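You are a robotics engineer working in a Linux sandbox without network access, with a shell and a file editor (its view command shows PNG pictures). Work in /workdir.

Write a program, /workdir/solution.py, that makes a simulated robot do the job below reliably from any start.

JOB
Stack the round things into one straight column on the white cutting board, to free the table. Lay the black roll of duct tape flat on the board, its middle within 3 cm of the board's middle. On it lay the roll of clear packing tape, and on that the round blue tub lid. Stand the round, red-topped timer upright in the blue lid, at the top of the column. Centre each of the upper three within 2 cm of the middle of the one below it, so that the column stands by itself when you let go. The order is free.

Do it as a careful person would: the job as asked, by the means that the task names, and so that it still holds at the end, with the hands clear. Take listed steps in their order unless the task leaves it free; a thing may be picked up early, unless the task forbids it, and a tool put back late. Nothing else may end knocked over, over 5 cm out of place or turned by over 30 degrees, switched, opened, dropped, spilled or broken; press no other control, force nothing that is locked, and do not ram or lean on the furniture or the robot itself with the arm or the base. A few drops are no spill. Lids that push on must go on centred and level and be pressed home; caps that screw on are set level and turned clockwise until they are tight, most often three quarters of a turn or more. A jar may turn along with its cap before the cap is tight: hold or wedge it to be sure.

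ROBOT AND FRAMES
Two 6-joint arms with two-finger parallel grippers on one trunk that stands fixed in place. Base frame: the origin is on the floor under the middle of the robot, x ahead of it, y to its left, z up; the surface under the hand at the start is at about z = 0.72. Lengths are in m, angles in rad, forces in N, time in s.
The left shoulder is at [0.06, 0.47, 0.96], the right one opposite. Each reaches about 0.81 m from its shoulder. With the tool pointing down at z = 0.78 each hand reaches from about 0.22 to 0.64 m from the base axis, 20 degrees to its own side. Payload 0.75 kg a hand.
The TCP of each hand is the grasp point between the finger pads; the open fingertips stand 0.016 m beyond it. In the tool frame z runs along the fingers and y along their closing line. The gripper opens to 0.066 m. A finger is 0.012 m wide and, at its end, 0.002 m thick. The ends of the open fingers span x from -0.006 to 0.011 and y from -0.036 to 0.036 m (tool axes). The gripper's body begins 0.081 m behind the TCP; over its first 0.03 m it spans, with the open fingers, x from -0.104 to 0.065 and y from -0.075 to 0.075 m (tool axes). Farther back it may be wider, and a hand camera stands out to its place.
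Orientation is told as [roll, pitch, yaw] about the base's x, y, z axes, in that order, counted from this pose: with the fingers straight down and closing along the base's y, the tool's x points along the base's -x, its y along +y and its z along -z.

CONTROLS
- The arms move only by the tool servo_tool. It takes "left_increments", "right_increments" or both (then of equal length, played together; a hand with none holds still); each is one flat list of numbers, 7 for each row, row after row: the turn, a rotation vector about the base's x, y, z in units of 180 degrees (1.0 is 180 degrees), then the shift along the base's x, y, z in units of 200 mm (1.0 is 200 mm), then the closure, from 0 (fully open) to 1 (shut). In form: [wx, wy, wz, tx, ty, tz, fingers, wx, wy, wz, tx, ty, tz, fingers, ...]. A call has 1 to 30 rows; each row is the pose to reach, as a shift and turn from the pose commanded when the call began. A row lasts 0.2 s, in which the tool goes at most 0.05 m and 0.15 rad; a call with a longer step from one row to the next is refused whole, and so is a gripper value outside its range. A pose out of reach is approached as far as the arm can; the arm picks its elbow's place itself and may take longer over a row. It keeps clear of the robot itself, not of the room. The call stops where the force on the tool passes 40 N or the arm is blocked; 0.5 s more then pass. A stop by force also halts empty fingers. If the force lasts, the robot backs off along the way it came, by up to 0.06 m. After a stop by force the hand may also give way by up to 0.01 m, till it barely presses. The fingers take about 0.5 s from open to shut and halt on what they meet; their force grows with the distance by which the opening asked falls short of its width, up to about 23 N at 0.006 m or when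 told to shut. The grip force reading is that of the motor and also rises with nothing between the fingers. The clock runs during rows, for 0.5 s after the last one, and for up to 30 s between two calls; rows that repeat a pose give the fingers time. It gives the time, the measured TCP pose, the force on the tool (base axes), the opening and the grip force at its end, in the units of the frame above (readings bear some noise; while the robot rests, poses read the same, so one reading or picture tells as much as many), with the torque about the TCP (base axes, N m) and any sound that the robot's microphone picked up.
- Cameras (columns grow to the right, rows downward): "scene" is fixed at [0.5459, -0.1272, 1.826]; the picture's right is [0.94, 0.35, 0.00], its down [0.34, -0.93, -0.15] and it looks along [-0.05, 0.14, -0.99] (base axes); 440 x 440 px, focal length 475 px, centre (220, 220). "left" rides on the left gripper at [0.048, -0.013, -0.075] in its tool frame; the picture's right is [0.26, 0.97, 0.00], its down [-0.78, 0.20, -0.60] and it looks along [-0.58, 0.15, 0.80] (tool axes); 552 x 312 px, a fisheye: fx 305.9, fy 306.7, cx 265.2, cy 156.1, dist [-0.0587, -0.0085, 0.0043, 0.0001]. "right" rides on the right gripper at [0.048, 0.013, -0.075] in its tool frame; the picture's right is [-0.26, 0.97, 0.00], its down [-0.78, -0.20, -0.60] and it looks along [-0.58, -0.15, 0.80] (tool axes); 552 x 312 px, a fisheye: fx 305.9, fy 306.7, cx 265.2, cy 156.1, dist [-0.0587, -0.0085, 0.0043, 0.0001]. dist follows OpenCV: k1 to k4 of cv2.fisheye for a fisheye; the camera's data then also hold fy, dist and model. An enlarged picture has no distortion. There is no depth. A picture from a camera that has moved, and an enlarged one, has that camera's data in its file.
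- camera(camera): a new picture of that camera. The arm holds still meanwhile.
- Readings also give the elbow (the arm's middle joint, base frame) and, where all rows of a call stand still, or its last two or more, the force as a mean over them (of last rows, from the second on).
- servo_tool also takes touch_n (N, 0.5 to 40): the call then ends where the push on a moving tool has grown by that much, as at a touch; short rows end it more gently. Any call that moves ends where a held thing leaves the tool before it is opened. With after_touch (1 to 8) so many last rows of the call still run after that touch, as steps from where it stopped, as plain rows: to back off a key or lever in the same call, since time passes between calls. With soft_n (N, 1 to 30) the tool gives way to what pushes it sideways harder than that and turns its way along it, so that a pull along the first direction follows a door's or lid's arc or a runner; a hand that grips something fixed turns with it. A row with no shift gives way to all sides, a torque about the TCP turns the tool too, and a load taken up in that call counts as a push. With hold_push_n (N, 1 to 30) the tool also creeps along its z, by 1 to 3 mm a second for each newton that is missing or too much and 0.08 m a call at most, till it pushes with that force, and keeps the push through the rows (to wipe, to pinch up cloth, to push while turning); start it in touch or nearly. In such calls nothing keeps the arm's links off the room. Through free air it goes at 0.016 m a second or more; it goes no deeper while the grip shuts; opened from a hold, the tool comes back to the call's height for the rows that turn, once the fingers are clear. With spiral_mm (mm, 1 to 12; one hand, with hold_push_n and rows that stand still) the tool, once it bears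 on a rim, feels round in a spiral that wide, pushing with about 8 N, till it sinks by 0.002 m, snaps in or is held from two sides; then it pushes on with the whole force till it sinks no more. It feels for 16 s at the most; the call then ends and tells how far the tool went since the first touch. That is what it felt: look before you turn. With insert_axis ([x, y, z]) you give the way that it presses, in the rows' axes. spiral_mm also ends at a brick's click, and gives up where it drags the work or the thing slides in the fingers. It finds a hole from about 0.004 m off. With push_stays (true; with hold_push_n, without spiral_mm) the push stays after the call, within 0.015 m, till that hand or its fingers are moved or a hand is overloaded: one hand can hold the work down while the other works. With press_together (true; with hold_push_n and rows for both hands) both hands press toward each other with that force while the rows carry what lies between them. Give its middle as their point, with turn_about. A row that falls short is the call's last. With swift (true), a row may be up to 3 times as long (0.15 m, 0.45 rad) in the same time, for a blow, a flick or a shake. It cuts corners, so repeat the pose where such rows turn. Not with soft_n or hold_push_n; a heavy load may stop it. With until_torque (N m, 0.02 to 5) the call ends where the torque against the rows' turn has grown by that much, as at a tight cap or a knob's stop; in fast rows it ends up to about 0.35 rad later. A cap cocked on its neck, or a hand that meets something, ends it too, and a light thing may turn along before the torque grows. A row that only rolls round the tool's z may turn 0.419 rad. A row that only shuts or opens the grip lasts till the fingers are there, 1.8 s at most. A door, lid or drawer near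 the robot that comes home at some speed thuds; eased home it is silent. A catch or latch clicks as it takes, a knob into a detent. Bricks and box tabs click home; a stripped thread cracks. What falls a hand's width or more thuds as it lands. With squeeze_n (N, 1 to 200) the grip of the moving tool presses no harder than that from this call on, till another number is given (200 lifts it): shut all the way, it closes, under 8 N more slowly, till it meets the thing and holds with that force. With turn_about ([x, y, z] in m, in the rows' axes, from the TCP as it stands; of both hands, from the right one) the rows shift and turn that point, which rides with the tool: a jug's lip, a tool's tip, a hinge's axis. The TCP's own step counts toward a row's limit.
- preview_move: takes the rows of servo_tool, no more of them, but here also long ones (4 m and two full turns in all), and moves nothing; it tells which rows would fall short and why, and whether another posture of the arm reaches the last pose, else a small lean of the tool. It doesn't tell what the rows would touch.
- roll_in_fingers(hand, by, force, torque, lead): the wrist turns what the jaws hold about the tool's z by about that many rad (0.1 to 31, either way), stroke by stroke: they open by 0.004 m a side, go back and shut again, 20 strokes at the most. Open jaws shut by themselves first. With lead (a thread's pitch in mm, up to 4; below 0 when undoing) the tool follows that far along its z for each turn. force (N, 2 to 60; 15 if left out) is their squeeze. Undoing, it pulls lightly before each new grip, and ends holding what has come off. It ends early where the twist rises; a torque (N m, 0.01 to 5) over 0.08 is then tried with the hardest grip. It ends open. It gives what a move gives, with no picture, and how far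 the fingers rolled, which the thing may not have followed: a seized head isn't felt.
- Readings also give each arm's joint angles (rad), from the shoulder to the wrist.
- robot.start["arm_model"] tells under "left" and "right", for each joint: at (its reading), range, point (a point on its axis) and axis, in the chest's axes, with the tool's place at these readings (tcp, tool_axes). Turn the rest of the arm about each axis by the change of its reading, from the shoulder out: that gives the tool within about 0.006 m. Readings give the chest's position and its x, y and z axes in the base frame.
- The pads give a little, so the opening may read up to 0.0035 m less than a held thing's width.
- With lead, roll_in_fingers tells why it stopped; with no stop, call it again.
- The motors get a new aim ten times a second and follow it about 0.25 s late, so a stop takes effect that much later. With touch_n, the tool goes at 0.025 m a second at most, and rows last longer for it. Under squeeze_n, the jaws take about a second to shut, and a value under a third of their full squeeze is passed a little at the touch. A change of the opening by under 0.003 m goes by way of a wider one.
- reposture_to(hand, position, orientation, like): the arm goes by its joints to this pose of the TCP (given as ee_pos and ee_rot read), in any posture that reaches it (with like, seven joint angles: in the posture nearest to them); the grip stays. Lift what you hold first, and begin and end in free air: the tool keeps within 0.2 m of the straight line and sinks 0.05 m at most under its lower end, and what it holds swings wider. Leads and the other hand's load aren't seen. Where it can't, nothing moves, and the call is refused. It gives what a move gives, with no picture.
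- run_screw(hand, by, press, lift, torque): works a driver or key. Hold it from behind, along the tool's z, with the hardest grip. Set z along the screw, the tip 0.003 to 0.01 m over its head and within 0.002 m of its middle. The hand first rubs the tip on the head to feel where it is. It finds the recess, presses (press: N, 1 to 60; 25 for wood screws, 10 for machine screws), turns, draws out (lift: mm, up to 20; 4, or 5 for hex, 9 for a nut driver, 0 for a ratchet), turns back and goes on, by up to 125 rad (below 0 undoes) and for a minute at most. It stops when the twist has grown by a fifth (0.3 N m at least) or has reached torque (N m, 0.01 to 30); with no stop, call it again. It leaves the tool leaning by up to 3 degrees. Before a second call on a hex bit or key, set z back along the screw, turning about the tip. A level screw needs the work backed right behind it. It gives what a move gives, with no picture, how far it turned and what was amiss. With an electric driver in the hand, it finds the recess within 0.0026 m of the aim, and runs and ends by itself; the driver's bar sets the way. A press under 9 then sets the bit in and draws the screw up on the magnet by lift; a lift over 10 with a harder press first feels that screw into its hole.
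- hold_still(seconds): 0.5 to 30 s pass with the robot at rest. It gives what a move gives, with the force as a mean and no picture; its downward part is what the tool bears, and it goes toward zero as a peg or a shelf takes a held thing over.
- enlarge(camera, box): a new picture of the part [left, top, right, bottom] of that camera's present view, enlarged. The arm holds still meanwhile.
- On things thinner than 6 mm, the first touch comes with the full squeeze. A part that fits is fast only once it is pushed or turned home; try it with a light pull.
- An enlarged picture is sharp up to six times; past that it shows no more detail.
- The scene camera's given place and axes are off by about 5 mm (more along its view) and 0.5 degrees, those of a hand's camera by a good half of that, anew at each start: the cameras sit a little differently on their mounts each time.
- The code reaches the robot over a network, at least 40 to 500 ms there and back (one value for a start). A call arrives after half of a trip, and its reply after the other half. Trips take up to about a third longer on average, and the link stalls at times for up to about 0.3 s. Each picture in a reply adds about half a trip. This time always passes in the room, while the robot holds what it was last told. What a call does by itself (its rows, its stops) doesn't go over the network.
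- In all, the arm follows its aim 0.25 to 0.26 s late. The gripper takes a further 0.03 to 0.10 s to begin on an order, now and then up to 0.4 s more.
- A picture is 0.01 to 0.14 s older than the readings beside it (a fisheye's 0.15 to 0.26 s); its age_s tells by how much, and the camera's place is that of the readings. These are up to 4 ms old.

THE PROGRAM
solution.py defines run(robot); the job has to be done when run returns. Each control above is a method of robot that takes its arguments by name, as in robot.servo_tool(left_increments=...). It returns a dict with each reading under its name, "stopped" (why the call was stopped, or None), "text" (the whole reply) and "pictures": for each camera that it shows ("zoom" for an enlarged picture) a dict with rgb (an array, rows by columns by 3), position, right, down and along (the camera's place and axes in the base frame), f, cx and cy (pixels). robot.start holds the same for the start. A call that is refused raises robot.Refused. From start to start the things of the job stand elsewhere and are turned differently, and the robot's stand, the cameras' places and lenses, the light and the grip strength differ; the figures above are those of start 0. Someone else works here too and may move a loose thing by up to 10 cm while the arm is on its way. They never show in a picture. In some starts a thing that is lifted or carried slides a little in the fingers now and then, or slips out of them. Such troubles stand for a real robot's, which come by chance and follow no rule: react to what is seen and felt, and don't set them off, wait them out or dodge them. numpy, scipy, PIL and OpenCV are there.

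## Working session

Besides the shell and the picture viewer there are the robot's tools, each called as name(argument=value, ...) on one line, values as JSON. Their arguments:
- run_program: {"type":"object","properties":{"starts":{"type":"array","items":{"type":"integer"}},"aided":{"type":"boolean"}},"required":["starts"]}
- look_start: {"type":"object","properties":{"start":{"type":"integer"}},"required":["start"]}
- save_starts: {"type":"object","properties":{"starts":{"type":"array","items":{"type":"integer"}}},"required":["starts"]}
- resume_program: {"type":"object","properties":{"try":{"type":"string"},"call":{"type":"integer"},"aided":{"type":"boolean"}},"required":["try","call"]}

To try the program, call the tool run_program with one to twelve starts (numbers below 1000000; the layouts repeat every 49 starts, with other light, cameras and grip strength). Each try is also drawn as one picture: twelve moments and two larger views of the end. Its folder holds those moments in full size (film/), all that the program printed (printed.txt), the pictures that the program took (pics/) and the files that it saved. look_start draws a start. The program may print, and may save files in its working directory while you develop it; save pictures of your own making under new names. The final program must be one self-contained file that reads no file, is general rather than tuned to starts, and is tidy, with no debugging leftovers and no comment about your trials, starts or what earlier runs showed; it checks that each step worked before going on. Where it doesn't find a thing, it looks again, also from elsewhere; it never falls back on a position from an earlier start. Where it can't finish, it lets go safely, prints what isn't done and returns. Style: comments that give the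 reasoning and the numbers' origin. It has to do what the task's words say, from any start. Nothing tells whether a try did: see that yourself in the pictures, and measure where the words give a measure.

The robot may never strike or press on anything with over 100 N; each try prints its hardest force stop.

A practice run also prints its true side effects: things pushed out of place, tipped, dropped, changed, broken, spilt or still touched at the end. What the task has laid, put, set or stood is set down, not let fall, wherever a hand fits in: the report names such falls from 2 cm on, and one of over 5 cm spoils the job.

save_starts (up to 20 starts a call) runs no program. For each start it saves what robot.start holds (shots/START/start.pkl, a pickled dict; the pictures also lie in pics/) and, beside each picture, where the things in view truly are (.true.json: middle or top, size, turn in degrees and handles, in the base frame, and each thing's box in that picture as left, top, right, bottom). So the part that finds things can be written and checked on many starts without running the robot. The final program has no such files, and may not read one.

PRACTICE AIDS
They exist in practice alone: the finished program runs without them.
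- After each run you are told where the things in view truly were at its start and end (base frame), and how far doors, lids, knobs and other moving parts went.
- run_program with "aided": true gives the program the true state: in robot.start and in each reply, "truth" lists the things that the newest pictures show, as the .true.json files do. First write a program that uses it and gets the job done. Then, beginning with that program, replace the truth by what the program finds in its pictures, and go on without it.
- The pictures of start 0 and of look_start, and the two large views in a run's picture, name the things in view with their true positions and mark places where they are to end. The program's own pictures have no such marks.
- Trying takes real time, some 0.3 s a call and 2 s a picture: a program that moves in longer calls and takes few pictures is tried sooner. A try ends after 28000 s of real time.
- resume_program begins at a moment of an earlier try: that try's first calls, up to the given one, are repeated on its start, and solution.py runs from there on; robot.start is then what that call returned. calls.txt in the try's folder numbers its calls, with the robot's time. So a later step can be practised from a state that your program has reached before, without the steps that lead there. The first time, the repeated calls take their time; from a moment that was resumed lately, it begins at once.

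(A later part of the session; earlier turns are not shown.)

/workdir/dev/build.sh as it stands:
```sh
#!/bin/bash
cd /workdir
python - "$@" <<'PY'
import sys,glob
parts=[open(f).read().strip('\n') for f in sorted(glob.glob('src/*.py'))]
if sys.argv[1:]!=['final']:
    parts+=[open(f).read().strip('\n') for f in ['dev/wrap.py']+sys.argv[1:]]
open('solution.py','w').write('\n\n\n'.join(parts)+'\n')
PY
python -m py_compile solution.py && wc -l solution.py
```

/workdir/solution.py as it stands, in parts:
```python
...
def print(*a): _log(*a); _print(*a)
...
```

```bash
cd /workdir && cat src/50_plan.py src/60_hand.py
```

```text
# ----------------------------------------------------------------------------------------------
# Planning: which hand takes a thing, how it leans and heads, and how high it carries
# ----------------------------------------------------------------------------------------------

TILTS = np.arange(0.0, 1.06, 0.075)             # more lean reaches farther, till the gripper meets the table
HEADINGS = np.radians(np.arange(-130, 131, 5))  # all but back towards the robot
CLEARANCE = 0.036                               # room for a thing to slide in the fingers, yet any fall stays short
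RELAY_COST = 1.0                                # the unit of all costs: one more grip and set-down

Obstacle = namedtuple("Obstacle", "place radius top")
Plan = namedtuple("Plan", "cost arm tilt side pick_heading goal place_heading")


def hand_points(opening):
    """Points on the fingers, the gripper's body (as given with the task) and the wrist, in tool axes."""
    fingers = [finger_hull(side, opening, np.arange(0.0, 0.081, 0.02)) for side in (1, -1)]
    body = [[x, y, -0.081] for x in (-0.104, -0.06, -0.02, 0.02, 0.065) for y in np.linspace(-0.075, 0.075, 5)]
    back = [[0.065, y, z] for y in (-0.04, 0.0, 0.04) for z in (-0.07, -0.11, -0.15, -0.2)]
    return np.concatenate([*fingers, body, back])


def grip_offset(thing, tilt, side):
    """The TCP's place from the thing's, for heading 0.

    A leaning finger meets a round wall at both ends of the part that dips into the ring. That part
    is kept under 5 cm long, to fit the hole, and is centred on it, or closing would shove the ring.
    """
    finger = finger_hull(1, 0.0, np.arange(0.0, 0.08, 0.002)) @ Pose(0, 0.0, tilt).axes.T
    over_tip = finger[:, 2] - finger[:, 2].min()
    if not thing.wall:
        return np.array([0.0, 0.0, thing.tip_height - finger[:, 2].min()])
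    depth = min(thing.height - thing.tip_height, 0.045 / np.tan(tilt + 0.245))      # 0.245: the finger's taper
    dipped = finger[over_tip < depth, 0]
    return np.array([-(dipped.min() + dipped.max()) / 2, side * thing.wall, thing.height - depth - finger[:, 2].min()])


def grip_pose(thing, place, heading, tilt, side):
    """The pose that holds the thing at this place: by its left (side 1) or right wall (-1), or across (0)."""
    return Pose(place + about_z(heading) @ grip_offset(thing, tilt, side), heading, tilt)


def shortfall(value, enough, least):
    """A cost that grows from 0 at `enough` to 1 at `least`, and is endless below that."""
    share = np.maximum((enough - value) / (enough - least), 0.0)
    return np.where(share > 1, np.inf, share ** 2)


def grip_costs(arm, thing, places, tilt, side, obstacles):
    """How awkward it is to hold the thing at each place of the scene (rows) with each heading (columns)."""
    offset, lean, turns = grip_offset(thing, tilt, side), Pose(0, 0.0, tilt).axes, np.exp(1j * HEADINGS)
    wrist = offset - arm.hand_length * lean[:, 2]
    out = flat(arm.from_scene(places) - arm.shoulder)[:, None] + turns * flat(wrist)
    height = (places - arm.shoulder)[:, 2:] + wrist[2]
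    swing = np.angle(turns / out)           # of the heading out of the arm's own plane
    # With the hand in line with the forearm, the wrist's joints would have to spin round.
    bend = np.pi / 2 - np.arctan(np.tan(tilt) * np.cos(swing)) - arm.forearm_slope(np.abs(out), height)
    costs = ((tilt - 0.25) ** 2 + 0.15 * swing ** 2     # a slight lean gives the camera its best view
             + shortfall(-np.abs(swing), -1.2, -1.7)    # past a right angle, a lean would point back at the robot
             + shortfall(bend, 0.35, 0.1)
             + shortfall(arm.span(height + 0.02) - np.abs(out), 0.035, 0.0)     # reach to spare for a correction
             + shortfall(np.abs(out), 0.26, 0.18))      # near the shoulder's axis the arm would whirl round
    # The gripper's body must clear the table, and all of the hand the other things.
    hand = offset + hand_points(thing.opening) @ lean.T
    costs += shortfall(hand[hand[:, 0] < -0.06, 2].min() + places[:, 2:] - TABLE_Z, 0.035, 0.012)
    for obstacle in obstacles:
        beside = np.abs(flat(places - obstacle.place)[:, None, None] + turns[:, None] * flat(hand)) - obstacle.radius
        above = places[:, 2, None, None] + hand[:, 2] - obstacle.top
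        costs += 2 * shortfall(np.maximum(beside, above).min(axis=-1), 0.03, 0.004)
    return costs


def clutter_costs(thing, sighting, side):
    """For each heading, how much the close picture shows where the outer finger would come down.

    The bare table is plain. Whatever is not may be the tape's sticky loose end, or a pencil.
    """
    view, grey = sighting.view, sighting.view.tones[GREY]
    smooth = cv2.GaussianBlur(grey, (0, 0), 2.5)
    detail = np.abs(grey - smooth) / (smooth + 0.2)
    marks = (detail > 6 * np.median(detail)).astype(np.float32)     # well over the picture's grain
    view.paint(marks, thing.hull(sighting.place, 0.01))
    density = cv2.GaussianBlur(marks, (0, 0), 0.012 * view.scale_at(sighting.place))
    left = np.stack([-np.sin(HEADINGS), np.cos(HEADINGS), 0 * HEADINGS], axis=1)
    tips = sighting.place + side * (thing.wall + 0.025) * left + thing.tip_height * UP
    # The clear loose end marks only a fiftieth of its patch, and must count in full.
    return 0.8 * np.minimum(density[view.cells(view.project(tips))] / 0.02, 1.0)


def best_headings(arms, thing, sighting, goals, obstacles, misses):
    """For each grip, the best headings and their costs: at the thing's place, then at each goal."""
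    places = np.array([sighting.place, *goals])
    for side in (1, -1) if thing.wall else (0,):
        clutter = clutter_costs(thing, sighting, side) if side else 0.0
        for arm in arms:
            # What went wrong at a place is next tried from another side.
            shunned = sum(np.outer(np.abs(flat(places - place)) < 0.025, np.exp(-((HEADINGS - heading) / 0.5) ** 2))
                          for who, place, heading in misses if who is arm)
            for tilt in TILTS:
                costs = grip_costs(arm, thing, places, tilt, side, obstacles) + shunned
                costs[0] += clutter
                yield (arm, tilt, side), costs.min(axis=1), HEADINGS[costs.argmin(axis=1)]


def plan_move(arms, thing, sighting, goal, spots, obstacles, misses):
    """The best next move towards the goal: straight there, or to one of the free spots on the way.

    Without a goal, any spot will do.
    """
    goals = [*spots] if goal is None else [*spots, goal]
    grips, costs, headings = zip(*best_headings(arms, thing, sighting, goals, obstacles, misses))
    costs = np.array(costs)
    totals = costs[:, :1] + costs[:, 1:]
    if goal is not None:
        totals[:, :-1] += RELAY_COST + (costs[:, 1:-1] + costs[:, -1:]).min(axis=0)
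    if not np.isfinite(totals).any():
        raise Trouble(f"no hand has the reach and the room to move the {thing.name}")
    grip, i = np.unravel_index(np.argmin(totals), totals.shape)
    return Plan(totals[grip, i], *grips[grip], headings[grip][0], goals[i], headings[grip][i + 1])


def lift_needed(pose, points, obstacles):
    """How far the pose must rise for these points (tool axes) to pass over the obstacles within 25 mm."""
    points = pose.point + points @ pose.axes.T
    lifts = [o.top + CLEARANCE - points[np.abs(flat(points - o.place)) < o.radius + 0.025, 2] for o in obstacles]
    return np.concatenate([[0.0], *lifts]).max()


def way_over(start, end, lowest, points, obstacles):
    """Waypoints from over `start` to over `end`, no higher than the obstacles make it."""
    shares = np.linspace(0, 1, 25)
    poses = [start.towards(end, share) for share in shares]
    poses = [pose._replace(point=at_height(pose.point, lowest)) for pose in poses]
    lifts = np.array([lift_needed(pose, points, obstacles) for pose in poses])
    way = shares * max(apart(start.point, end.point), 0.1 * abs(end.heading - start.heading))
    # Ramps of 60 degrees lead up to each hump, and to the heights of both ends.
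    lifts[[0, -1]] = np.maximum(lifts[[0, -1]], [start.point[2] - lowest, end.point[2] - lowest])
    lifts = (lifts - 1.7 * np.abs(way[:, None] - way)).max(axis=1)
    return [pose.shifted(lift * UP) for pose, lift in zip(poses, lifts)]


# ----------------------------------------------------------------------------------------------
# The hands: looking closely, gripping, carrying and setting down
# ----------------------------------------------------------------------------------------------

TRAVEL_Z = 0.94         # for empty hands: over the finished column (0.89) and all else on the table
HAND_FREEDOM = np.array([0.01, 0.01, 0.01, 0.05, 0.05, 0.0])    # a hand's camera is off by about 3 degrees
HELD_FREEDOM = np.array([0.004, 0.004, 0.004, 0.08, 0.08, 0.0])     # about a step of the search for a held thing


class Hand(Arm):
    """An arm with its gripper and camera. Its places are those of its own readings."""

    def __init__(self, robot, name, readings, links):
        super().__init__(robot, name, readings)
        self.links = links      # shared by both hands: (hand, place in the scene, that hand's offset there)
        self.gripped = None     # the thing on which the fingers shut last
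        picture = robot.start["pictures"][name]
        self.camera_place = (picture["position"] - self.point) @ self.axes
        self.camera_axes = View(picture).axes @ self.axes
        # The camera sits some millimetres off its given place; the fingers in its picture tell how.
        view = View(picture, self.camera_place, self.camera_axes)
        shifts = grid([-0.01, -0.01], [0.01, 0.01], 0.002, np.arange(-0.012, 0.0121, 0.002))
        fits = [snap(view, FINGERS, *start, np.array([0.01, 0.01, 0.01, 0, 0, 0]))
                for start in likely_places(view, FINGERS, shifts, 0.002, 1)]
        self.camera_shift = next((-fit.place for fit in fits if fit.support > 0.6), np.zeros(3))

    def link(self, scene_place, place):
        """Note where this hand's readings put a place of the scene; its older notes from near by go."""
        self.links[:] = [link for link in self.links if link[0] is not self or apart(link[1], scene_place) > 0.08]
        self.links.append((self, scene_place, at_height(place - scene_place, 0.0)))

    def from_scene(self, places):
        """Places of the scene in this hand's readings, judged mostly by the nearest notes.

        The two arms' readings differ by up to 2 cm, so the other's notes only serve for a start.
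        """
        links = [link for link in self.links if link[0] is self] or self.links
        if not links:
            return places
        weights = np.stack([1 / (np.abs(flat(places - there)) ** 2 + 0.05 ** 2) for _, there, _ in links], axis=-1)
        return places + weights / weights.sum(-1, keepdims=True) @ np.array([link[2] for link in links])

    def look(self, shrink=1):
        """A picture from the hand's camera, with the fingers masked out."""
        picture = shrunk(self.robot.camera(camera=self.name)["pictures"][self.name], shrink)
        axes = np.array([picture[k] for k in ("right", "down", "along")]).T @ self.camera_axes
        view = View(picture, picture["position"] + axes @ self.camera_shift)
        tcp = picture["position"] - axes @ self.camera_place
        for side in (1, -1):
            for depths in ((0.0, 0.02), (0.02, 0.04), (0.04, 0.06), (0.06, 0.075)):
                view.paint(view.clear, tcp + finger_hull(side, self.width, depths) @ axes.T)
        view.clear = cv2.erode(view.clear, np.ones((9, 9), np.uint8))
        return view

    def sight(self, thing, guess, spread, grip):
        """The thing's place by this hand's camera, within `spread` of the guess.

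        It is measured at the offset `grip`, where the fingers are to go, in case the thing leans.
        """
        places = grid(guess - spread, guess + spread, 0.004, guess[2] + np.array([-0.009, 0.0, 0.009]))
        fit = thing.fit(self.look(), places, 0.004, HAND_FREEDOM)
        if fit is None:
            raise Trouble(f"the {self.name} hand's camera does not show the {thing.name} where it was")
        way = fit.place + fit.turn @ grip - self.point
        # A slight lean is the hand's own, which is up to 6 degrees off its readings, so the true
        # way to the thing is turned back by as much. A greater one is the thing's.
        return self.point + (way @ fit.turn if fit.turn[2, 2] > np.cos(0.11) else way) - grip

    def travel(self, pose, obstacles=()):
        """Take the empty hand up, across and down to the pose."""
        points = hand_points(FULL_OPEN)
        pose = self.within_reach(pose)
        pose = pose.shifted(lift_needed(pose, points, obstacles) * UP)
        self.follow([*way_over(self.pose, pose, TRAVEL_Z, points, obstacles), pose], 0.16)
        self.settle(pose, 0.008)

    def park(self):
        """Go out to the side, clear of the things and of the scene camera's view of them."""
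        self.let_go()
        home = Pose(np.array([0.27, self.side * 0.70, 1.0]), self.side * 0.8, 0.0)
        if np.linalg.norm(self.point - home.point) > 0.03:
            self.travel(home)
        if self.width < FULL_OPEN - 0.002:
            self.set_fingers(FULL_OPEN)

    @property
    def is_laden(self):
        """Whether the shut fingers have something between them; the lid's wall reads 1.6 mm or more."""
        return self.opening == 0.0 and self.width > 0.0008

    @staticmethod
    def way_out(thing, pose):
        """From a grip to where the open fingers are clear of the thing."""
        if thing.wall:
            return -pose.axes[:, 2] * (thing.height - thing.tip_height + 0.018) / np.cos(pose.tilt)
        # The timer leaves 2 mm to each finger. Coming from behind, a finger that touches it only
        # nudges it into line; from above it would jam on the cap.
        return 0.025 * UP - 0.05 * pose.ahead

    def pick(self, thing, scene_place, plan, obstacles):
        """Measure the thing from afar and from near by, and grip it."""
        def pose_at(place):
            return grip_pose(thing, place, plan.pick_heading, plan.tilt, plan.side)

        place = self.from_scene(scene_place)
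        grip = about_z(plan.pick_heading) @ [0.0, plan.side * thing.wall, thing.height - 0.01]
        # This far ahead of the fingers, the whole of a thing's top shows between and over them.
        far = Pose(place + thing.height * UP, plan.pick_heading, min(plan.tilt, 0.4))
        self.travel(far.shifted(-far.axes @ [-0.046, 0.0, 0.10]), obstacles)
        seen = self.sight(thing, place, 0.04, grip)
        if apart(seen, place) > 0.04:       # twice what the cameras may disagree by
            raise Trouble(f"the {thing.name} has been moved")
        way_out = self.way_out(thing, pose_at(seen))
        self.follow([pose_at(seen).shifted(way_out + 0.03 * UP), pose_at(seen).shifted(way_out)], 0.08)
        for _ in range(3):                  # the camera's errors shrink with the distance
            self.settle(pose_at(seen).shifted(way_out), 0.002)
            before, seen = seen, self.sight(thing, seen, 0.016, grip)
            if np.linalg.norm(seen - before) < 0.005:
                break
        self.link(scene_place, seen)
        if self.reach_left(pose_at(seen)) < -0.006:
            raise Trouble(f"the {thing.name} lies beyond the reach of this grip")
        if thing.opening < FULL_OPEN:
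            self.set_fingers(thing.opening)
        self.settle(pose_at(seen).shifted(way_out), 0.002)
        self.follow([pose_at(seen)], 0.035)
        self.settle(pose_at(seen), 0.003, blocked=0.014)    # short by more, a finger has come down on the thing
        self.gripped = thing
        self.set_fingers(0.0, rows=6)
        if not thing.held_width[0] < self.width < thing.held_width[1]:
            width = self.width
            self.release(thing)
            raise Trouble(f"the fingers closed to {width * 1000:.1f} mm, which is no grip on the {thing.name}")

    def droop(self, thing, plan, before):
        """How much lower than planned the held thing's foot hangs; as before if the camera can't tell."""
        if not self.is_laden:
            raise Trouble(f"the {thing.name} has slipped from the fingers")
        level = self.axes @ Pose(0, 0.0, plan.tilt).axes.T
        planned = self.point - level @ grip_offset(thing, plan.tilt, plan.side)
        # Between the flat pads it can only slide and swing in their plane.
        slides = grid([-0.015, 0], [0.021, 0], 0.003, np.arange(thing.tip_height - thing.height, 0.007, 0.003))
        swings = [level @ Rotation.from_rotvec([0, angle, 0]).as_matrix() for angle in np.linspace(-0.45, 0.45, 7)]
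        view = self.look(shrink=2)      # so near, edges are twice as wide as the fit expects
        fits = [snap(view, thing.outline, *start, HELD_FREEDOM)
                for start in likely_places(view, thing.outline, planned + slides @ level.T, 0.003, 4, swings)]
        fit = best_fit(f for f in fits if f.support > 0.75 and f.in_view > 0.15)
        if fit is None:
            return before
        return max(planned[2] - (fit.place + ring_of(thing.radius, 16) @ fit.turn.T)[:, 2].min(), 0.0)

    def carry(self, thing, pose, plan, obstacles, check):
        """Take the held thing, low over the table, to just over this pose. Returns its droop.

        The hand stops to see how the thing hangs when it is up, before it passes over what it is
        to stand on, and over that. At the last two stops, `check` may object to going on.
        """
        offset, lean = grip_offset(thing, plan.tilt, plan.side), Pose(0, 0.0, plan.tilt).axes
        foot = np.concatenate([ring_of(thing.radius, 16), ring_of(thing.radius / 2, 6)])
        points = np.concatenate([hand_points(self.width), (foot - offset) @ lean])
        start, end = self.pose._replace(tilt=plan.tilt).shifted(0.03 * UP), pose.shifted(CLEARANCE * UP)
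        way = [*way_over(start, end, BOARD_Z + CLEARANCE + offset[2], points, obstacles), end]
        middles = [p.point - about_z(p.heading) @ offset for p in way]
        near = sum(apart(middle, middles[-1]) > thing.radius + DUCT_TAPE.radius + 0.015 for middle in middles)
        self.follow(way[:1], 0.06)
        droop = self.droop(thing, plan, 0.01)       # pinched rings mostly droop by about that much
        for leg in (way[:near], way[max(near - 1, 0):]) if near > 1 else (way,):
            self.follow([p.shifted(droop * UP) for p in leg], 0.1)
            self.settle(leg[-1].shifted(droop * UP), 0.004)
            check()
            droop = self.droop(thing, plan, droop)
        return droop

    def feel_down(self, most):
        """Lower the hand until it stays behind its command. Returns whether it did within `most`.

        The force readings are swamped by friction, but the joints are soft: at about 1 N for each
        millimetre, 5 mm tell that the weight has been taken over, and press very little.
        """
        step, behind = 0.003, 0.0
        for _ in range(int(most / step)):
            before = self.point[2]
            self.send([np.array([0, 0, 0, 0, 0, -step])])
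            # Forgetting a little at each step keeps the slow changes of friction from adding up.
            behind = max(behind + step - (before - self.point[2]) - 0.0005, 0.0)
            if behind > 0.005:
                self.send([np.array([0, 0, 0, 0, 0, behind])] * 2)
                return True
        return False

    def set_down(self, thing, pose, droop):
        """Lower the held thing from just over this pose until it stands."""
        # The readings' height errs by up to 13 mm from one posture to another.
        low = pose.shifted((droop + 0.014) * UP)
        # The joints must be under way downward first, or their friction would feel like a touch.
        if self.point[2] < low.point[2] + 0.012:
            self.follow([low.shifted(0.02 * UP)], 0.04)
        top = self.point[2]
        for _ in range(3):
            self.follow([low], 0.025)
            if self.point[2] < top - 0.005:
                break
        if not self.feel_down(droop + 0.042):
            raise Trouble(f"the {thing.name} met nothing to stand on")

    def release(self, thing):
        """Open the fingers a little, so that they drag nothing, and draw them out the way they came in."""
        pose = self.pose
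        self.set_fingers(min(self.width + 0.014, FULL_OPEN))
        clear = pose.shifted(self.way_out(thing, pose))
        self.follow([clear, clear.shifted(0.02 * UP)], 0.04)

    def put(self, thing, scene_place, heading, plan, obstacles, check=lambda: None):
        """Carry the held thing to this place and leave it there. Returns where, by the readings."""
        place = self.from_scene(scene_place)
        pose = grip_pose(thing, place, heading, plan.tilt, plan.side)
        pose = pose.shifted(-thing.creep * pose.ahead)
        self.set_down(thing, pose, self.carry(thing, pose, plan, obstacles, check))
        place = place + at_height(self.point - pose.point, 0.0)
        self.release(thing)
        return place

    def let_go(self):
        """Set whatever is still in the fingers down on what is right below it."""
        if self.is_laden:
            with suppress(Trouble):     # a stop on the way down is a touch as well
                self.follow([self.pose.shifted(-0.01 * UP)], 0.025)
                self.feel_down(self.point[2] - TABLE_Z)
            self.release(self.gripped)

    def search(self, fit_in):
        """Look over the table from three places until `fit_in` finds something in a view.

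        Returns the fit, with its place in the scene, and that view; or None.
        """
        found = None
        for heading in self.side * np.array([-0.5, 0.1, -1.0]):
            pose = Pose(at_height(self.shoulder, 1.02), heading, 0.0)
            self.travel(pose.shifted(0.32 * pose.ahead))
            view = self.look()
            fit = fit_in(view)
            if fit and abs(fit.place[2] - TABLE_Z) < 0.035:
                found = fit._replace(place=2 * fit.place - self.from_scene(fit.place)), view
                break
        self.park()
        return found
```

```bash
cd /workdir && cat src/70_job.py; cat dev/wrap.py
```

```text
# ----------------------------------------------------------------------------------------------
# The scene camera
# ----------------------------------------------------------------------------------------------

Sighting = namedtuple("Sighting", "place lean view")
TABLE_AREA = ([0.15, -0.7], [0.95, 0.7])    # from the robot's bench to beyond the arms' reach


class Scene:
    """The table as the fixed camera sees it. Its places may all be off by 2 cm, but alike."""

    def __init__(self, robot):
        self.robot = robot
        self.camera_shift = np.zeros(3)
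        self.view = self.board = None

    def look(self):
        picture = self.robot.camera(camera="scene")["pictures"]["scene"]
        self.view = View(picture, picture["position"] + self.camera_shift)

    def close_up(self, place):
        """An enlarged picture of 13 cm to each side of this place."""
        half = 0.13 * self.view.scale_at(place)
        middle = np.clip(self.view.project(place), half, np.array(self.view.clear.shape[::-1]) - half)
        box = [int(round(x)) for x in (*(middle - half), *(middle + half))]
        picture = self.robot.enlarge(camera="scene", box=box)["pictures"]["zoom"]
        return View(picture, picture["position"] + self.camera_shift)

    def find_board(self):
        """Whether the board shows in the present view. The first time, its size corrects the camera's height."""
        fit = fit_board(self.view, np.array([0.02, 0.02, 0.0 if self.board else 0.01, 0, 0, 0.1]), self.board)
        if fit:
            self.camera_shift += (BOARD_Z - fit.place[2]) * UP
            self.view.position += (BOARD_Z - fit.place[2]) * UP
            self.board = fit._replace(place=at_height(fit.place, BOARD_Z))
        return fit is not None

    def heights_at(self, thing, place):
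        """The heights at which the thing may stand here: on table or board, or in the column."""
        on_board = (np.abs((place - self.board.place) @ self.board.turn)[:2] < BOARD_HALF).all()
        ground = BOARD_Z if on_board else TABLE_Z
        return sorted({ground, level_of(thing) if apart(place, self.board.place) < 0.14 else ground})

    def measure(self, thing, guess, spread=0.04, cover=()):
        """The thing within `spread` of the guess, from an enlarged picture, or None.

        `cover` holds the things that hide a part of it, with their places.
        """
        view = self.close_up(guess + thing.height * UP)
        for other, place in cover:
            view.paint(view.clear, other.hull(place, 0.003))
        places = grid(guess - spread, guess + spread, 0.003, self.heights_at(thing, guess))
        fit = thing.fit(view, places, 0.003, np.array([0.01, 0.01, 0.01, 0.03, 0.03, 0]))
        if fit is None:
            return None
        # Its size in the picture tells its height within 1 cm: enough to tell what it stands on.
        top = fit.place + thing.height * fit.turn[:, 2]
        foot = top[2] - thing.height
        height = min(self.heights_at(thing, top), key=lambda z: abs(z - foot))
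        if abs(height - foot) > 0.02:
            height = foot
        if height < TABLE_Z:
            return None
        ray = top - view.position
        place = at_height(top + ray * (height - foot) / ray[2], height)
        return Sighting(place, np.arccos(min(fit.turn[2, 2], 1.0)), view)

    def search(self, thing):
        """Try the likeliest places of the whole view, one after the other."""
        middle = self.board.place
        places = np.concatenate([grid(*TABLE_AREA, 0.008, [TABLE_Z]),
                                 grid(middle - 0.06, middle + 0.06, 0.008, [level_of(thing)])])
        places = places[thing.has_colour(self.view, places)]
        guesses = likely_places(self.view, thing.outline, places, 0.008, 4)
        return next(filter(None, (self.measure(thing, place) for place, _ in guesses)), None)


# ----------------------------------------------------------------------------------------------
# The job
# ----------------------------------------------------------------------------------------------

MOST_MOVES = 20         # four to eight are needed if nothing goes wrong


def patiently(step):
    """Try a step that does no harm when repeated, up to three times."""
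    for _ in range(2):
        try:
            return step()
        except Trouble as trouble:
            print(f"Once more after this: {trouble}.")
    return step()


class Job:
    """Look, make the one move that is due, and look again, until the column stands."""

    def __init__(self, robot):
        readings, links = dict(robot.start), []
        self.hands = [Hand(robot, name, readings, links) for name in ("left", "right")]
        self.scene = Scene(robot)
        self.seen = {}                                  # each thing's latest sighting
        self.set_downs = dict.fromkeys(COLUMN, 0)       # how often each has been put on the column
        self.unsettled = set()                          # things that left the fingers without a set-down
        self.undone = COLUMN                            # what the last full look did not show in place
        self.misses = []                                # (hand, place, heading) of grips that went wrong
        self.last_put = None                            # (hand, thing, where by the hand's readings)

    def things_on(self, thing):
        """The things that were last seen on this one, directly or higher up."""
        place = self.seen[thing].place
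        return [other for other, (there, *_) in self.seen.items()
                if apart(there, place) < 0.05 and there[2] + other.height > place[2] + thing.height]

    def search_from_hands(self, fit_in, name):
        """What the scene camera misses is looked for from both hands. Returns a fit and its view."""
        found = next(filter(None, (hand.search(fit_in) for hand in self.hands)), None)
        if found is None:
            raise Trouble(f"no camera shows the {name} resting level")
        return found

    def find_board(self):
        if not self.scene.find_board():
            freedom = HAND_FREEDOM + [0, 0, 0, 0, 0, 0.1]
            fit, _ = self.search_from_hands(lambda view: fit_board(view, freedom), "cutting board")
            self.scene.board = fit._replace(place=at_height(fit.place, BOARD_Z))

    def find(self, thing):
        """Look where the thing was last, then all over the table, then from the hands."""
        sighting = None
        if thing in self.seen:
            cover = [(other, self.seen[other].place) for other in self.things_on(thing)]
            if cover and thing is not LID:
                return self.seen[thing]     # a roll's top does not show under a thing; the lid's rim does
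            sighting = self.scene.measure(thing, self.seen[thing].place, cover=cover)
        sighting = sighting or self.scene.search(thing)
        if sighting is None:
            places = grid(*TABLE_AREA, 0.008, [TABLE_Z + 0.005])
            fit, view = self.search_from_hands(lambda view: thing.fit(view, places, 0.008, HAND_FREEDOM), thing.name)
            sighting = Sighting(at_height(fit.place, self.scene.heights_at(thing, fit.place)[0]), 0.0, view)
        return sighting

    def survey(self):
        """With the hands parked, bring all sightings up to date, from the column's top down."""
        for hand in self.hands:
            hand.park()
        self.scene.look()
        self.find_board()
        for thing in reversed(COLUMN):
            self.seen[thing] = self.find(thing)
        if self.last_put:
            hand, thing, place = self.last_put
            if apart(hand.from_scene(self.seen[thing].place), place) < 0.03:
                hand.link(self.seen[thing].place, place)
            self.last_put = None

    def goal_of(self, thing):
        below = self.scene.board if thing is COLUMN[0] else self.seen[COLUMN[COLUMN.index(thing) - 1]]
        return at_height(below.place, level_of(thing))

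    def is_in_place(self, thing):
        """Whether it stands level at its height and well within its limit (3 cm or 2 cm).

        What is off by over 0.7 of the limit is set again, once; after that 0.85 will do, which
        still leaves the 3 mm by which the pictures may err. What fell into place is set again too.
        """
        sighting, goal = self.seen[thing], self.goal_of(thing)
        settled = self.set_downs[thing] > 1 or self.things_on(thing)
        limit = (0.03 if thing is COLUMN[0] else 0.02) * (0.85 if settled else 0.7)
        return (apart(sighting.place, goal) < limit and abs(sighting.place[2] - goal[2]) < 0.001
                and sighting.lean < 0.15 and thing not in self.unsettled)

    def next_move(self):
        """The thing to move and its goal; the goal is None if the move is only to make room."""
        thing, *upper = self.undone
        goal = self.goal_of(thing)
        in_the_way = self.things_on(thing) + [
            other for other in upper if apart(self.seen[other].place, goal) < other.radius + thing.radius + 0.005]
        if in_the_way:
            return max(in_the_way, key=lambda other: self.seen[other].place[2] + other.height), None
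        return thing, goal

    def obstacles(self, things, hand=None):
        places = [hand.from_scene(self.seen[t].place) if hand else self.seen[t].place for t in things]
        return [Obstacle(place, t.radius, place[2] + t.height) for t, place in zip(things, places)]

    def free_spots(self, thing):
        """Places on the board with room for the fingers, away from its middle and the other things."""
        board, half = self.scene.board, BOARD_HALF - thing.radius - 0.015
        taken = [board.place] + [sighting.place for other, sighting in self.seen.items() if other is not thing]
        spots = board.place + grid(-half, half, half[1] / 3, [0.0]) @ board.turn.T
        return [spot for spot in spots if all(apart(spot, place) > thing.radius + 0.085 for place in taken)]

    def check_support(self, thing):
        """Make sure that what the thing is to stand on has not been moved meanwhile, unless the arm hides it."""
        if thing is COLUMN[0]:
            return      # the board is wide enough to take the roll even after a shift of 10 cm
        below = COLUMN[COLUMN.index(thing) - 1]
        now = self.scene.measure(below, self.seen[below].place, spread=0.1)
        if now and apart(now.place, self.seen[below].place) > 0.02:
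            self.seen[below] = now
            raise Trouble(f"the {below.name} has been moved")

    def move(self, thing, goal):
        """One grip: take the thing to its goal, or to a spot from which another grip can."""
        sighting = self.seen[thing]
        others = [other for other in COLUMN if other is not thing]
        # What the thing stands on, or is to stand on, lies below the fingers in any case.
        beside = [other for other in others if thing not in self.things_on(other)
                  and (goal is None or apart(self.seen[other].place, goal) > 0.04)]
        plan = plan_move(self.hands, thing, sighting, goal, self.free_spots(thing), self.obstacles(beside), self.misses)
        hand, arrives = plan.arm, plan.goal is goal
        try:
            hand.pick(thing, sighting.place, plan, self.obstacles(others, hand))
        except Trouble:
            self.misses.append((hand, sighting.place, plan.pick_heading))
            raise
        self.unsettled.add(thing)
        try:
            put = hand.put(thing, plan.goal, plan.place_heading, plan, self.obstacles(others, hand),
                           lambda: arrives and self.check_support(thing))
        except Trouble:
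            if hand.is_laden:       # a chance slip is no fault of the plan, but anything else may be
                self.misses.append((hand, plan.goal, plan.place_heading))
                hand.put(thing, sighting.place, plan.pick_heading, plan, self.obstacles(others, hand))
            raise
        self.unsettled.remove(thing)
        self.seen[thing] = sighting._replace(place=plan.goal)
        self.set_downs[thing] += arrives
        self.last_put = (hand, thing, put)

    def do(self):
        """Go on until a look shows the finished column; raises Trouble if that cannot be had."""
        for moves_left in range(MOST_MOVES, -1, -1):
            patiently(self.survey)
            self.undone = list(dropwhile(self.is_in_place, COLUMN))
            if not self.undone:
                return
            if moves_left:
                try:
                    self.move(*self.next_move())
                except Trouble as trouble:
                    print(f"Looking again after this: {trouble}.")
        raise Trouble(f"{MOST_MOVES} moves were not enough")


def run(robot):
    """Build the column, or else set down what is held, park the hands and tell what is left."""
    job = Job(robot)
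    try:
        job.do()
        print("The column stands.")
    except Trouble as trouble:
        for hand in job.hands:
            with suppress(Trouble):
                patiently(hand.park)
        print(f"Giving up: {trouble}. Not stacked: {', '.join(thing.name for thing in job.undone)}.")


# ---------------- dev logging ----------------
import pickle as _pk, traceback as _tb
np.set_printoptions(precision=1, suppress=True, linewidth=200)
_L = []; _P = []; _T = {}; _S = dict(t=0.0, n=0, held=None)
_NAMES = {'duct tape': 'duct tape', 'packing tape': 'packing tape roll', 'tub lid': 'tub lid', 'timer': 'kitchen timer'}
def _log(*a): _L.append(f"[{_S['n']:3d} {_S['t']:5.0f}] " + ' '.join(str(x) for x in a))
def _mm(v): return np.round(np.asarray(v) * 1000, 1)
def _true(thing):
    t = _T.get(_NAMES[thing.name])
    if t is None: return np.full(3, np.nan), np.nan
    return np.array(t['centre']) - [0, 0, t['size'][2] / 2], t.get('tilt')
class _R:
    def __init__(s, r): s.r = r; s.start = r.start; s.Refused = r.Refused
    def __getattr__(s, k):
        def f(**kw):
            r = getattr(s.r, k)(**kw); _S['n'] += 1; _S['t'] = r.get('time_s', _S['t'])
            if r.get('truth'):
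                tr = r['truth']; tr = tr['things'] if isinstance(tr, dict) else tr
                for t in tr:
                    if t.get('centre'): _T[t['name']] = t
            if r.get('stopped'): _log('STOP', r['stopped'])
            if r.get('pictures'): _P.append((_S['n'], k, _S['held'], {a: b for a, b in r.items() if a != 'text'}))
            for line in r.get('text', '').split('\n'):
                if 'sound' in line.lower() or 'thud' in line.lower(): _log('SOUND', line)
            return r
        return f
def _wrap(cls, name, after=None, before=None):
    old = getattr(cls, name)
    def new(self, *a, **k):
        if before: before(self, *a, **k)
        r = old(self, *a, **k)
        if after: after(r, self, *a, **k)
        return r
    setattr(cls, name, new)
_wrap(Job, 'survey', lambda r, j: _log('survey', ' | '.join(f"{t.name[:4]} {_mm(j.seen[t].place)} e{_mm(j.seen[t].place - _true(t)[0])} l{np.degrees(j.seen[t].lean):.0f}/{_true(t)[1]} off{apart(j.seen[t].place, j.goal_of(t)) * 1000:.0f}" for t in COLUMN), '| board', _mm(_T['cutting board']['centre'][:2]) if _T else ''))
_wrap(Hand, 'pick', lambda r, h, t, *a: _log('gripped w', _mm(h.width), 'tcp-true', _mm((h.point - _true(t)[0]) @ about_z(h.pose.heading)), 'F', h.readings[h.name + '_finger_force']),
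      lambda h, t, p, plan, o: _log('PICK', t.name, h.name, f'cost {plan.cost:.2f} tilt {plan.tilt:.2f} side {plan.side} h {plan.pick_heading:.2f}->{plan.place_heading:.2f}', _mm(p), '->', _mm(plan.goal), 'want', _mm(grip_offset(t, plan.tilt, plan.side))))
_wrap(Hand, 'sight', lambda r, h, t, g, *a: _log('  sight d', _mm(r - g), 'e', _mm(r - _true(t)[0])))
_wrap(Arm, 'settle', lambda r, h, p, w, **k: _log('    settle', _S['e'], '->', _mm(h.point - h.within_reach(p).point)), lambda h, p, w, **k: _S.update(e=_mm(h.point - h.within_reach(p).point)))
def _held(r, h, t, plan, before):
    _S['held'] = None
    _log('  droop', _mm(r), '(kept)' if r is before else '', 'w', _mm(h.width), 'tcp-true', _mm((h.point - _true(t)[0]) @ about_z(h.pose.heading)), 'tilt', _true(t)[1])
_wrap(Hand, 'droop', _held, lambda h, t, plan, b: _S.update(held=(h.name, t.name, plan.tilt, plan.side, h.width, tuple(h.pose), h.camera_shift)))
_Z = []
_wrap(Arm, 'send', lambda r, h, rows, **k: _Z.append(h.point[2]))
_wrap(Hand, 'feel_down', lambda r, h, m: _log('  feel', r, _mm(np.diff(_Z))), lambda h, m: (_Z.clear(), _Z.append(h.point[2])))
_wrap(Hand, 'set_down', lambda r, h, t, p, d: _log('  down at', _mm(h.point - p.point), 'w', _mm(h.width)))
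_run = run; _print = print
def print(*a): _log(*a); _print(*a)
def run(robot):
    try: _run(_R(robot))
    except Exception: _log(_tb.format_exc()); _print(_tb.format_exc()[-600:])
    finally:
        open('log.txt', 'w').write('\n'.join(_L) + '\n'); _pk.dump((robot.start, _P), open('pics.pkl', 'wb'))
```

```bash
cd /workdir && echo "MOST_MOVES = 2" > dev/giveup.py && dev/build.sh dev/giveup.py && tail -3 solution.py && ls runs | tail -5
```

```text
1314 solution.py


MOST_MOVES = 2
023_start4916
023_start4920
023_start4925
023_start9818
023_start9827
```

run_program(starts=[5], aided=true)

```text
start 5: the program ran to its end; ended at 143 s after 77 calls; force stops 0; side effects: none; picture: runs/024_start5/film.png
truly, at the start (base frame, m): duct tape middle [0.686, 0.256, 0.744], turned -162.0 degrees; cutting board top [0.512, -0.03, 0.731], turned -89.0 degrees; packing tape roll middle [0.358, 0.31, 0.744], turned 24.0 degrees; tub lid middle [0.684, -0.307, 0.729], turned 177.0 degrees; kitchen timer middle [0.514, -0.319, 0.737], turned 87.0 degrees; cutting board middle [0.512, -0.03, 0.726], turned -89.0 degrees; steel ruler middle [0.425, 0.158, 0.721], turned -179.0 degrees; timer dial middle [0.514, -0.319, 0.768], turned to 0.0 degrees (shut 0.0, open 355.0)
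truly, at the end (base frame, m): duct tape middle [0.508, -0.033, 0.755], turned 158.0 degrees; cutting board top [0.512, -0.03, 0.731], turned -89.0 degrees; packing tape roll middle [0.518, -0.034, 0.803], turned 100.0 degrees; tub lid middle [0.684, -0.307, 0.729], turned 177.0 degrees; kitchen timer middle [0.514, -0.319, 0.737], turned 87.0 degrees; tape machine lever middle [0.418, -0.695, 0.833], turned to -0.0 degrees (shut 0.0, open 65.0); tape machine cover middle [0.363, -0.605, 0.799], turned to -0.0 degrees (shut 0.0, open 105.0); glue gun switch middle [0.412, -0.828, 0.83], slid to 0.0 (shut 0.0, open 0.007); glue stick in the gun middle [0.383, -0.877, 0.825], slid to 0.0 (shut 0.0, open 0.055); hot glue gun middle [0.428, -0.8, 0.774], turned 60.0 degrees; tape machine middle [0.408, -0.605, 0.76], turned -90.0 degrees; glue gun trigger middle [0.422, -0.81, 0.763], turned to -0.0 degrees (shut 0.0, open 20.0); pencil middle [0.43, -0.465, 0.724], turned 7.0 degrees; hot glue gun cord middle [0.407, -1.0, 0.744]; hot glue gun plug middle [0.41, -1.078, 0.86], turned -180.0 degrees; five-cornered cardboard offcut middle [0.505, -0.916, 0.722], turned -78.0 degrees
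truly, parts that move: timer dial turns from 0 (shut) to 355 (open) degrees: 0 at the start, 0 to 0 on the way, 0 at the end; tape machine lever turns from 0 (shut) to 65 (open) degrees: -0 at the start, -0 to -0 on the way, -0 at the end; tape machine cover turns from 0 (shut) to 105 (open) degrees: -0 at the start, -0 to -0 on the way, -0 at the end; glue gun switch slides from 0 (shut) to 7 (open) mm: 0 at the start, 0 to 0 on the way, 0 at the end; glue stick in the gun slides from 0 (shut) to 55 (open) mm: 0 at the start, 0 to 0 on the way, 0 at the end; glue gun trigger turns from 0 (shut) to 20 (open) degrees: -0 at the start, -0 to -0 on the way, -0 at the end; loose tape end turns from -12 (shut) to 100 (open) degrees: -0 at the start, -3.1 to -0 on the way, -3 at the end; bend of the front tape strip turns from 0 (shut) to 100 (open) degrees: -0.2 at the start, -0.2 to -0.2 on the way, -0.2 at the end
Giving up: 2 moves were not enough. Not stacked: tub lid, timer.
```

```bash
cd /workdir && dev/build.sh && tail -3 solution.py && python -c "print([ (s, s%49) for s in (9827,49028,1100,1159,1218,1240)])"
```

```text
1311 solution.py
    except Exception: _log(_tb.format_exc()); _print(_tb.format_exc()[-600:])
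    finally:
        open('log.txt', 'w').write('\n'.join(_L) + '\n'); _pk.dump((robot.start, _P), open('pics.pkl', 'wb'))
[(9827, 27), (49028, 28), (1100, 22), (1159, 32), (1218, 42), (1240, 15)]
```

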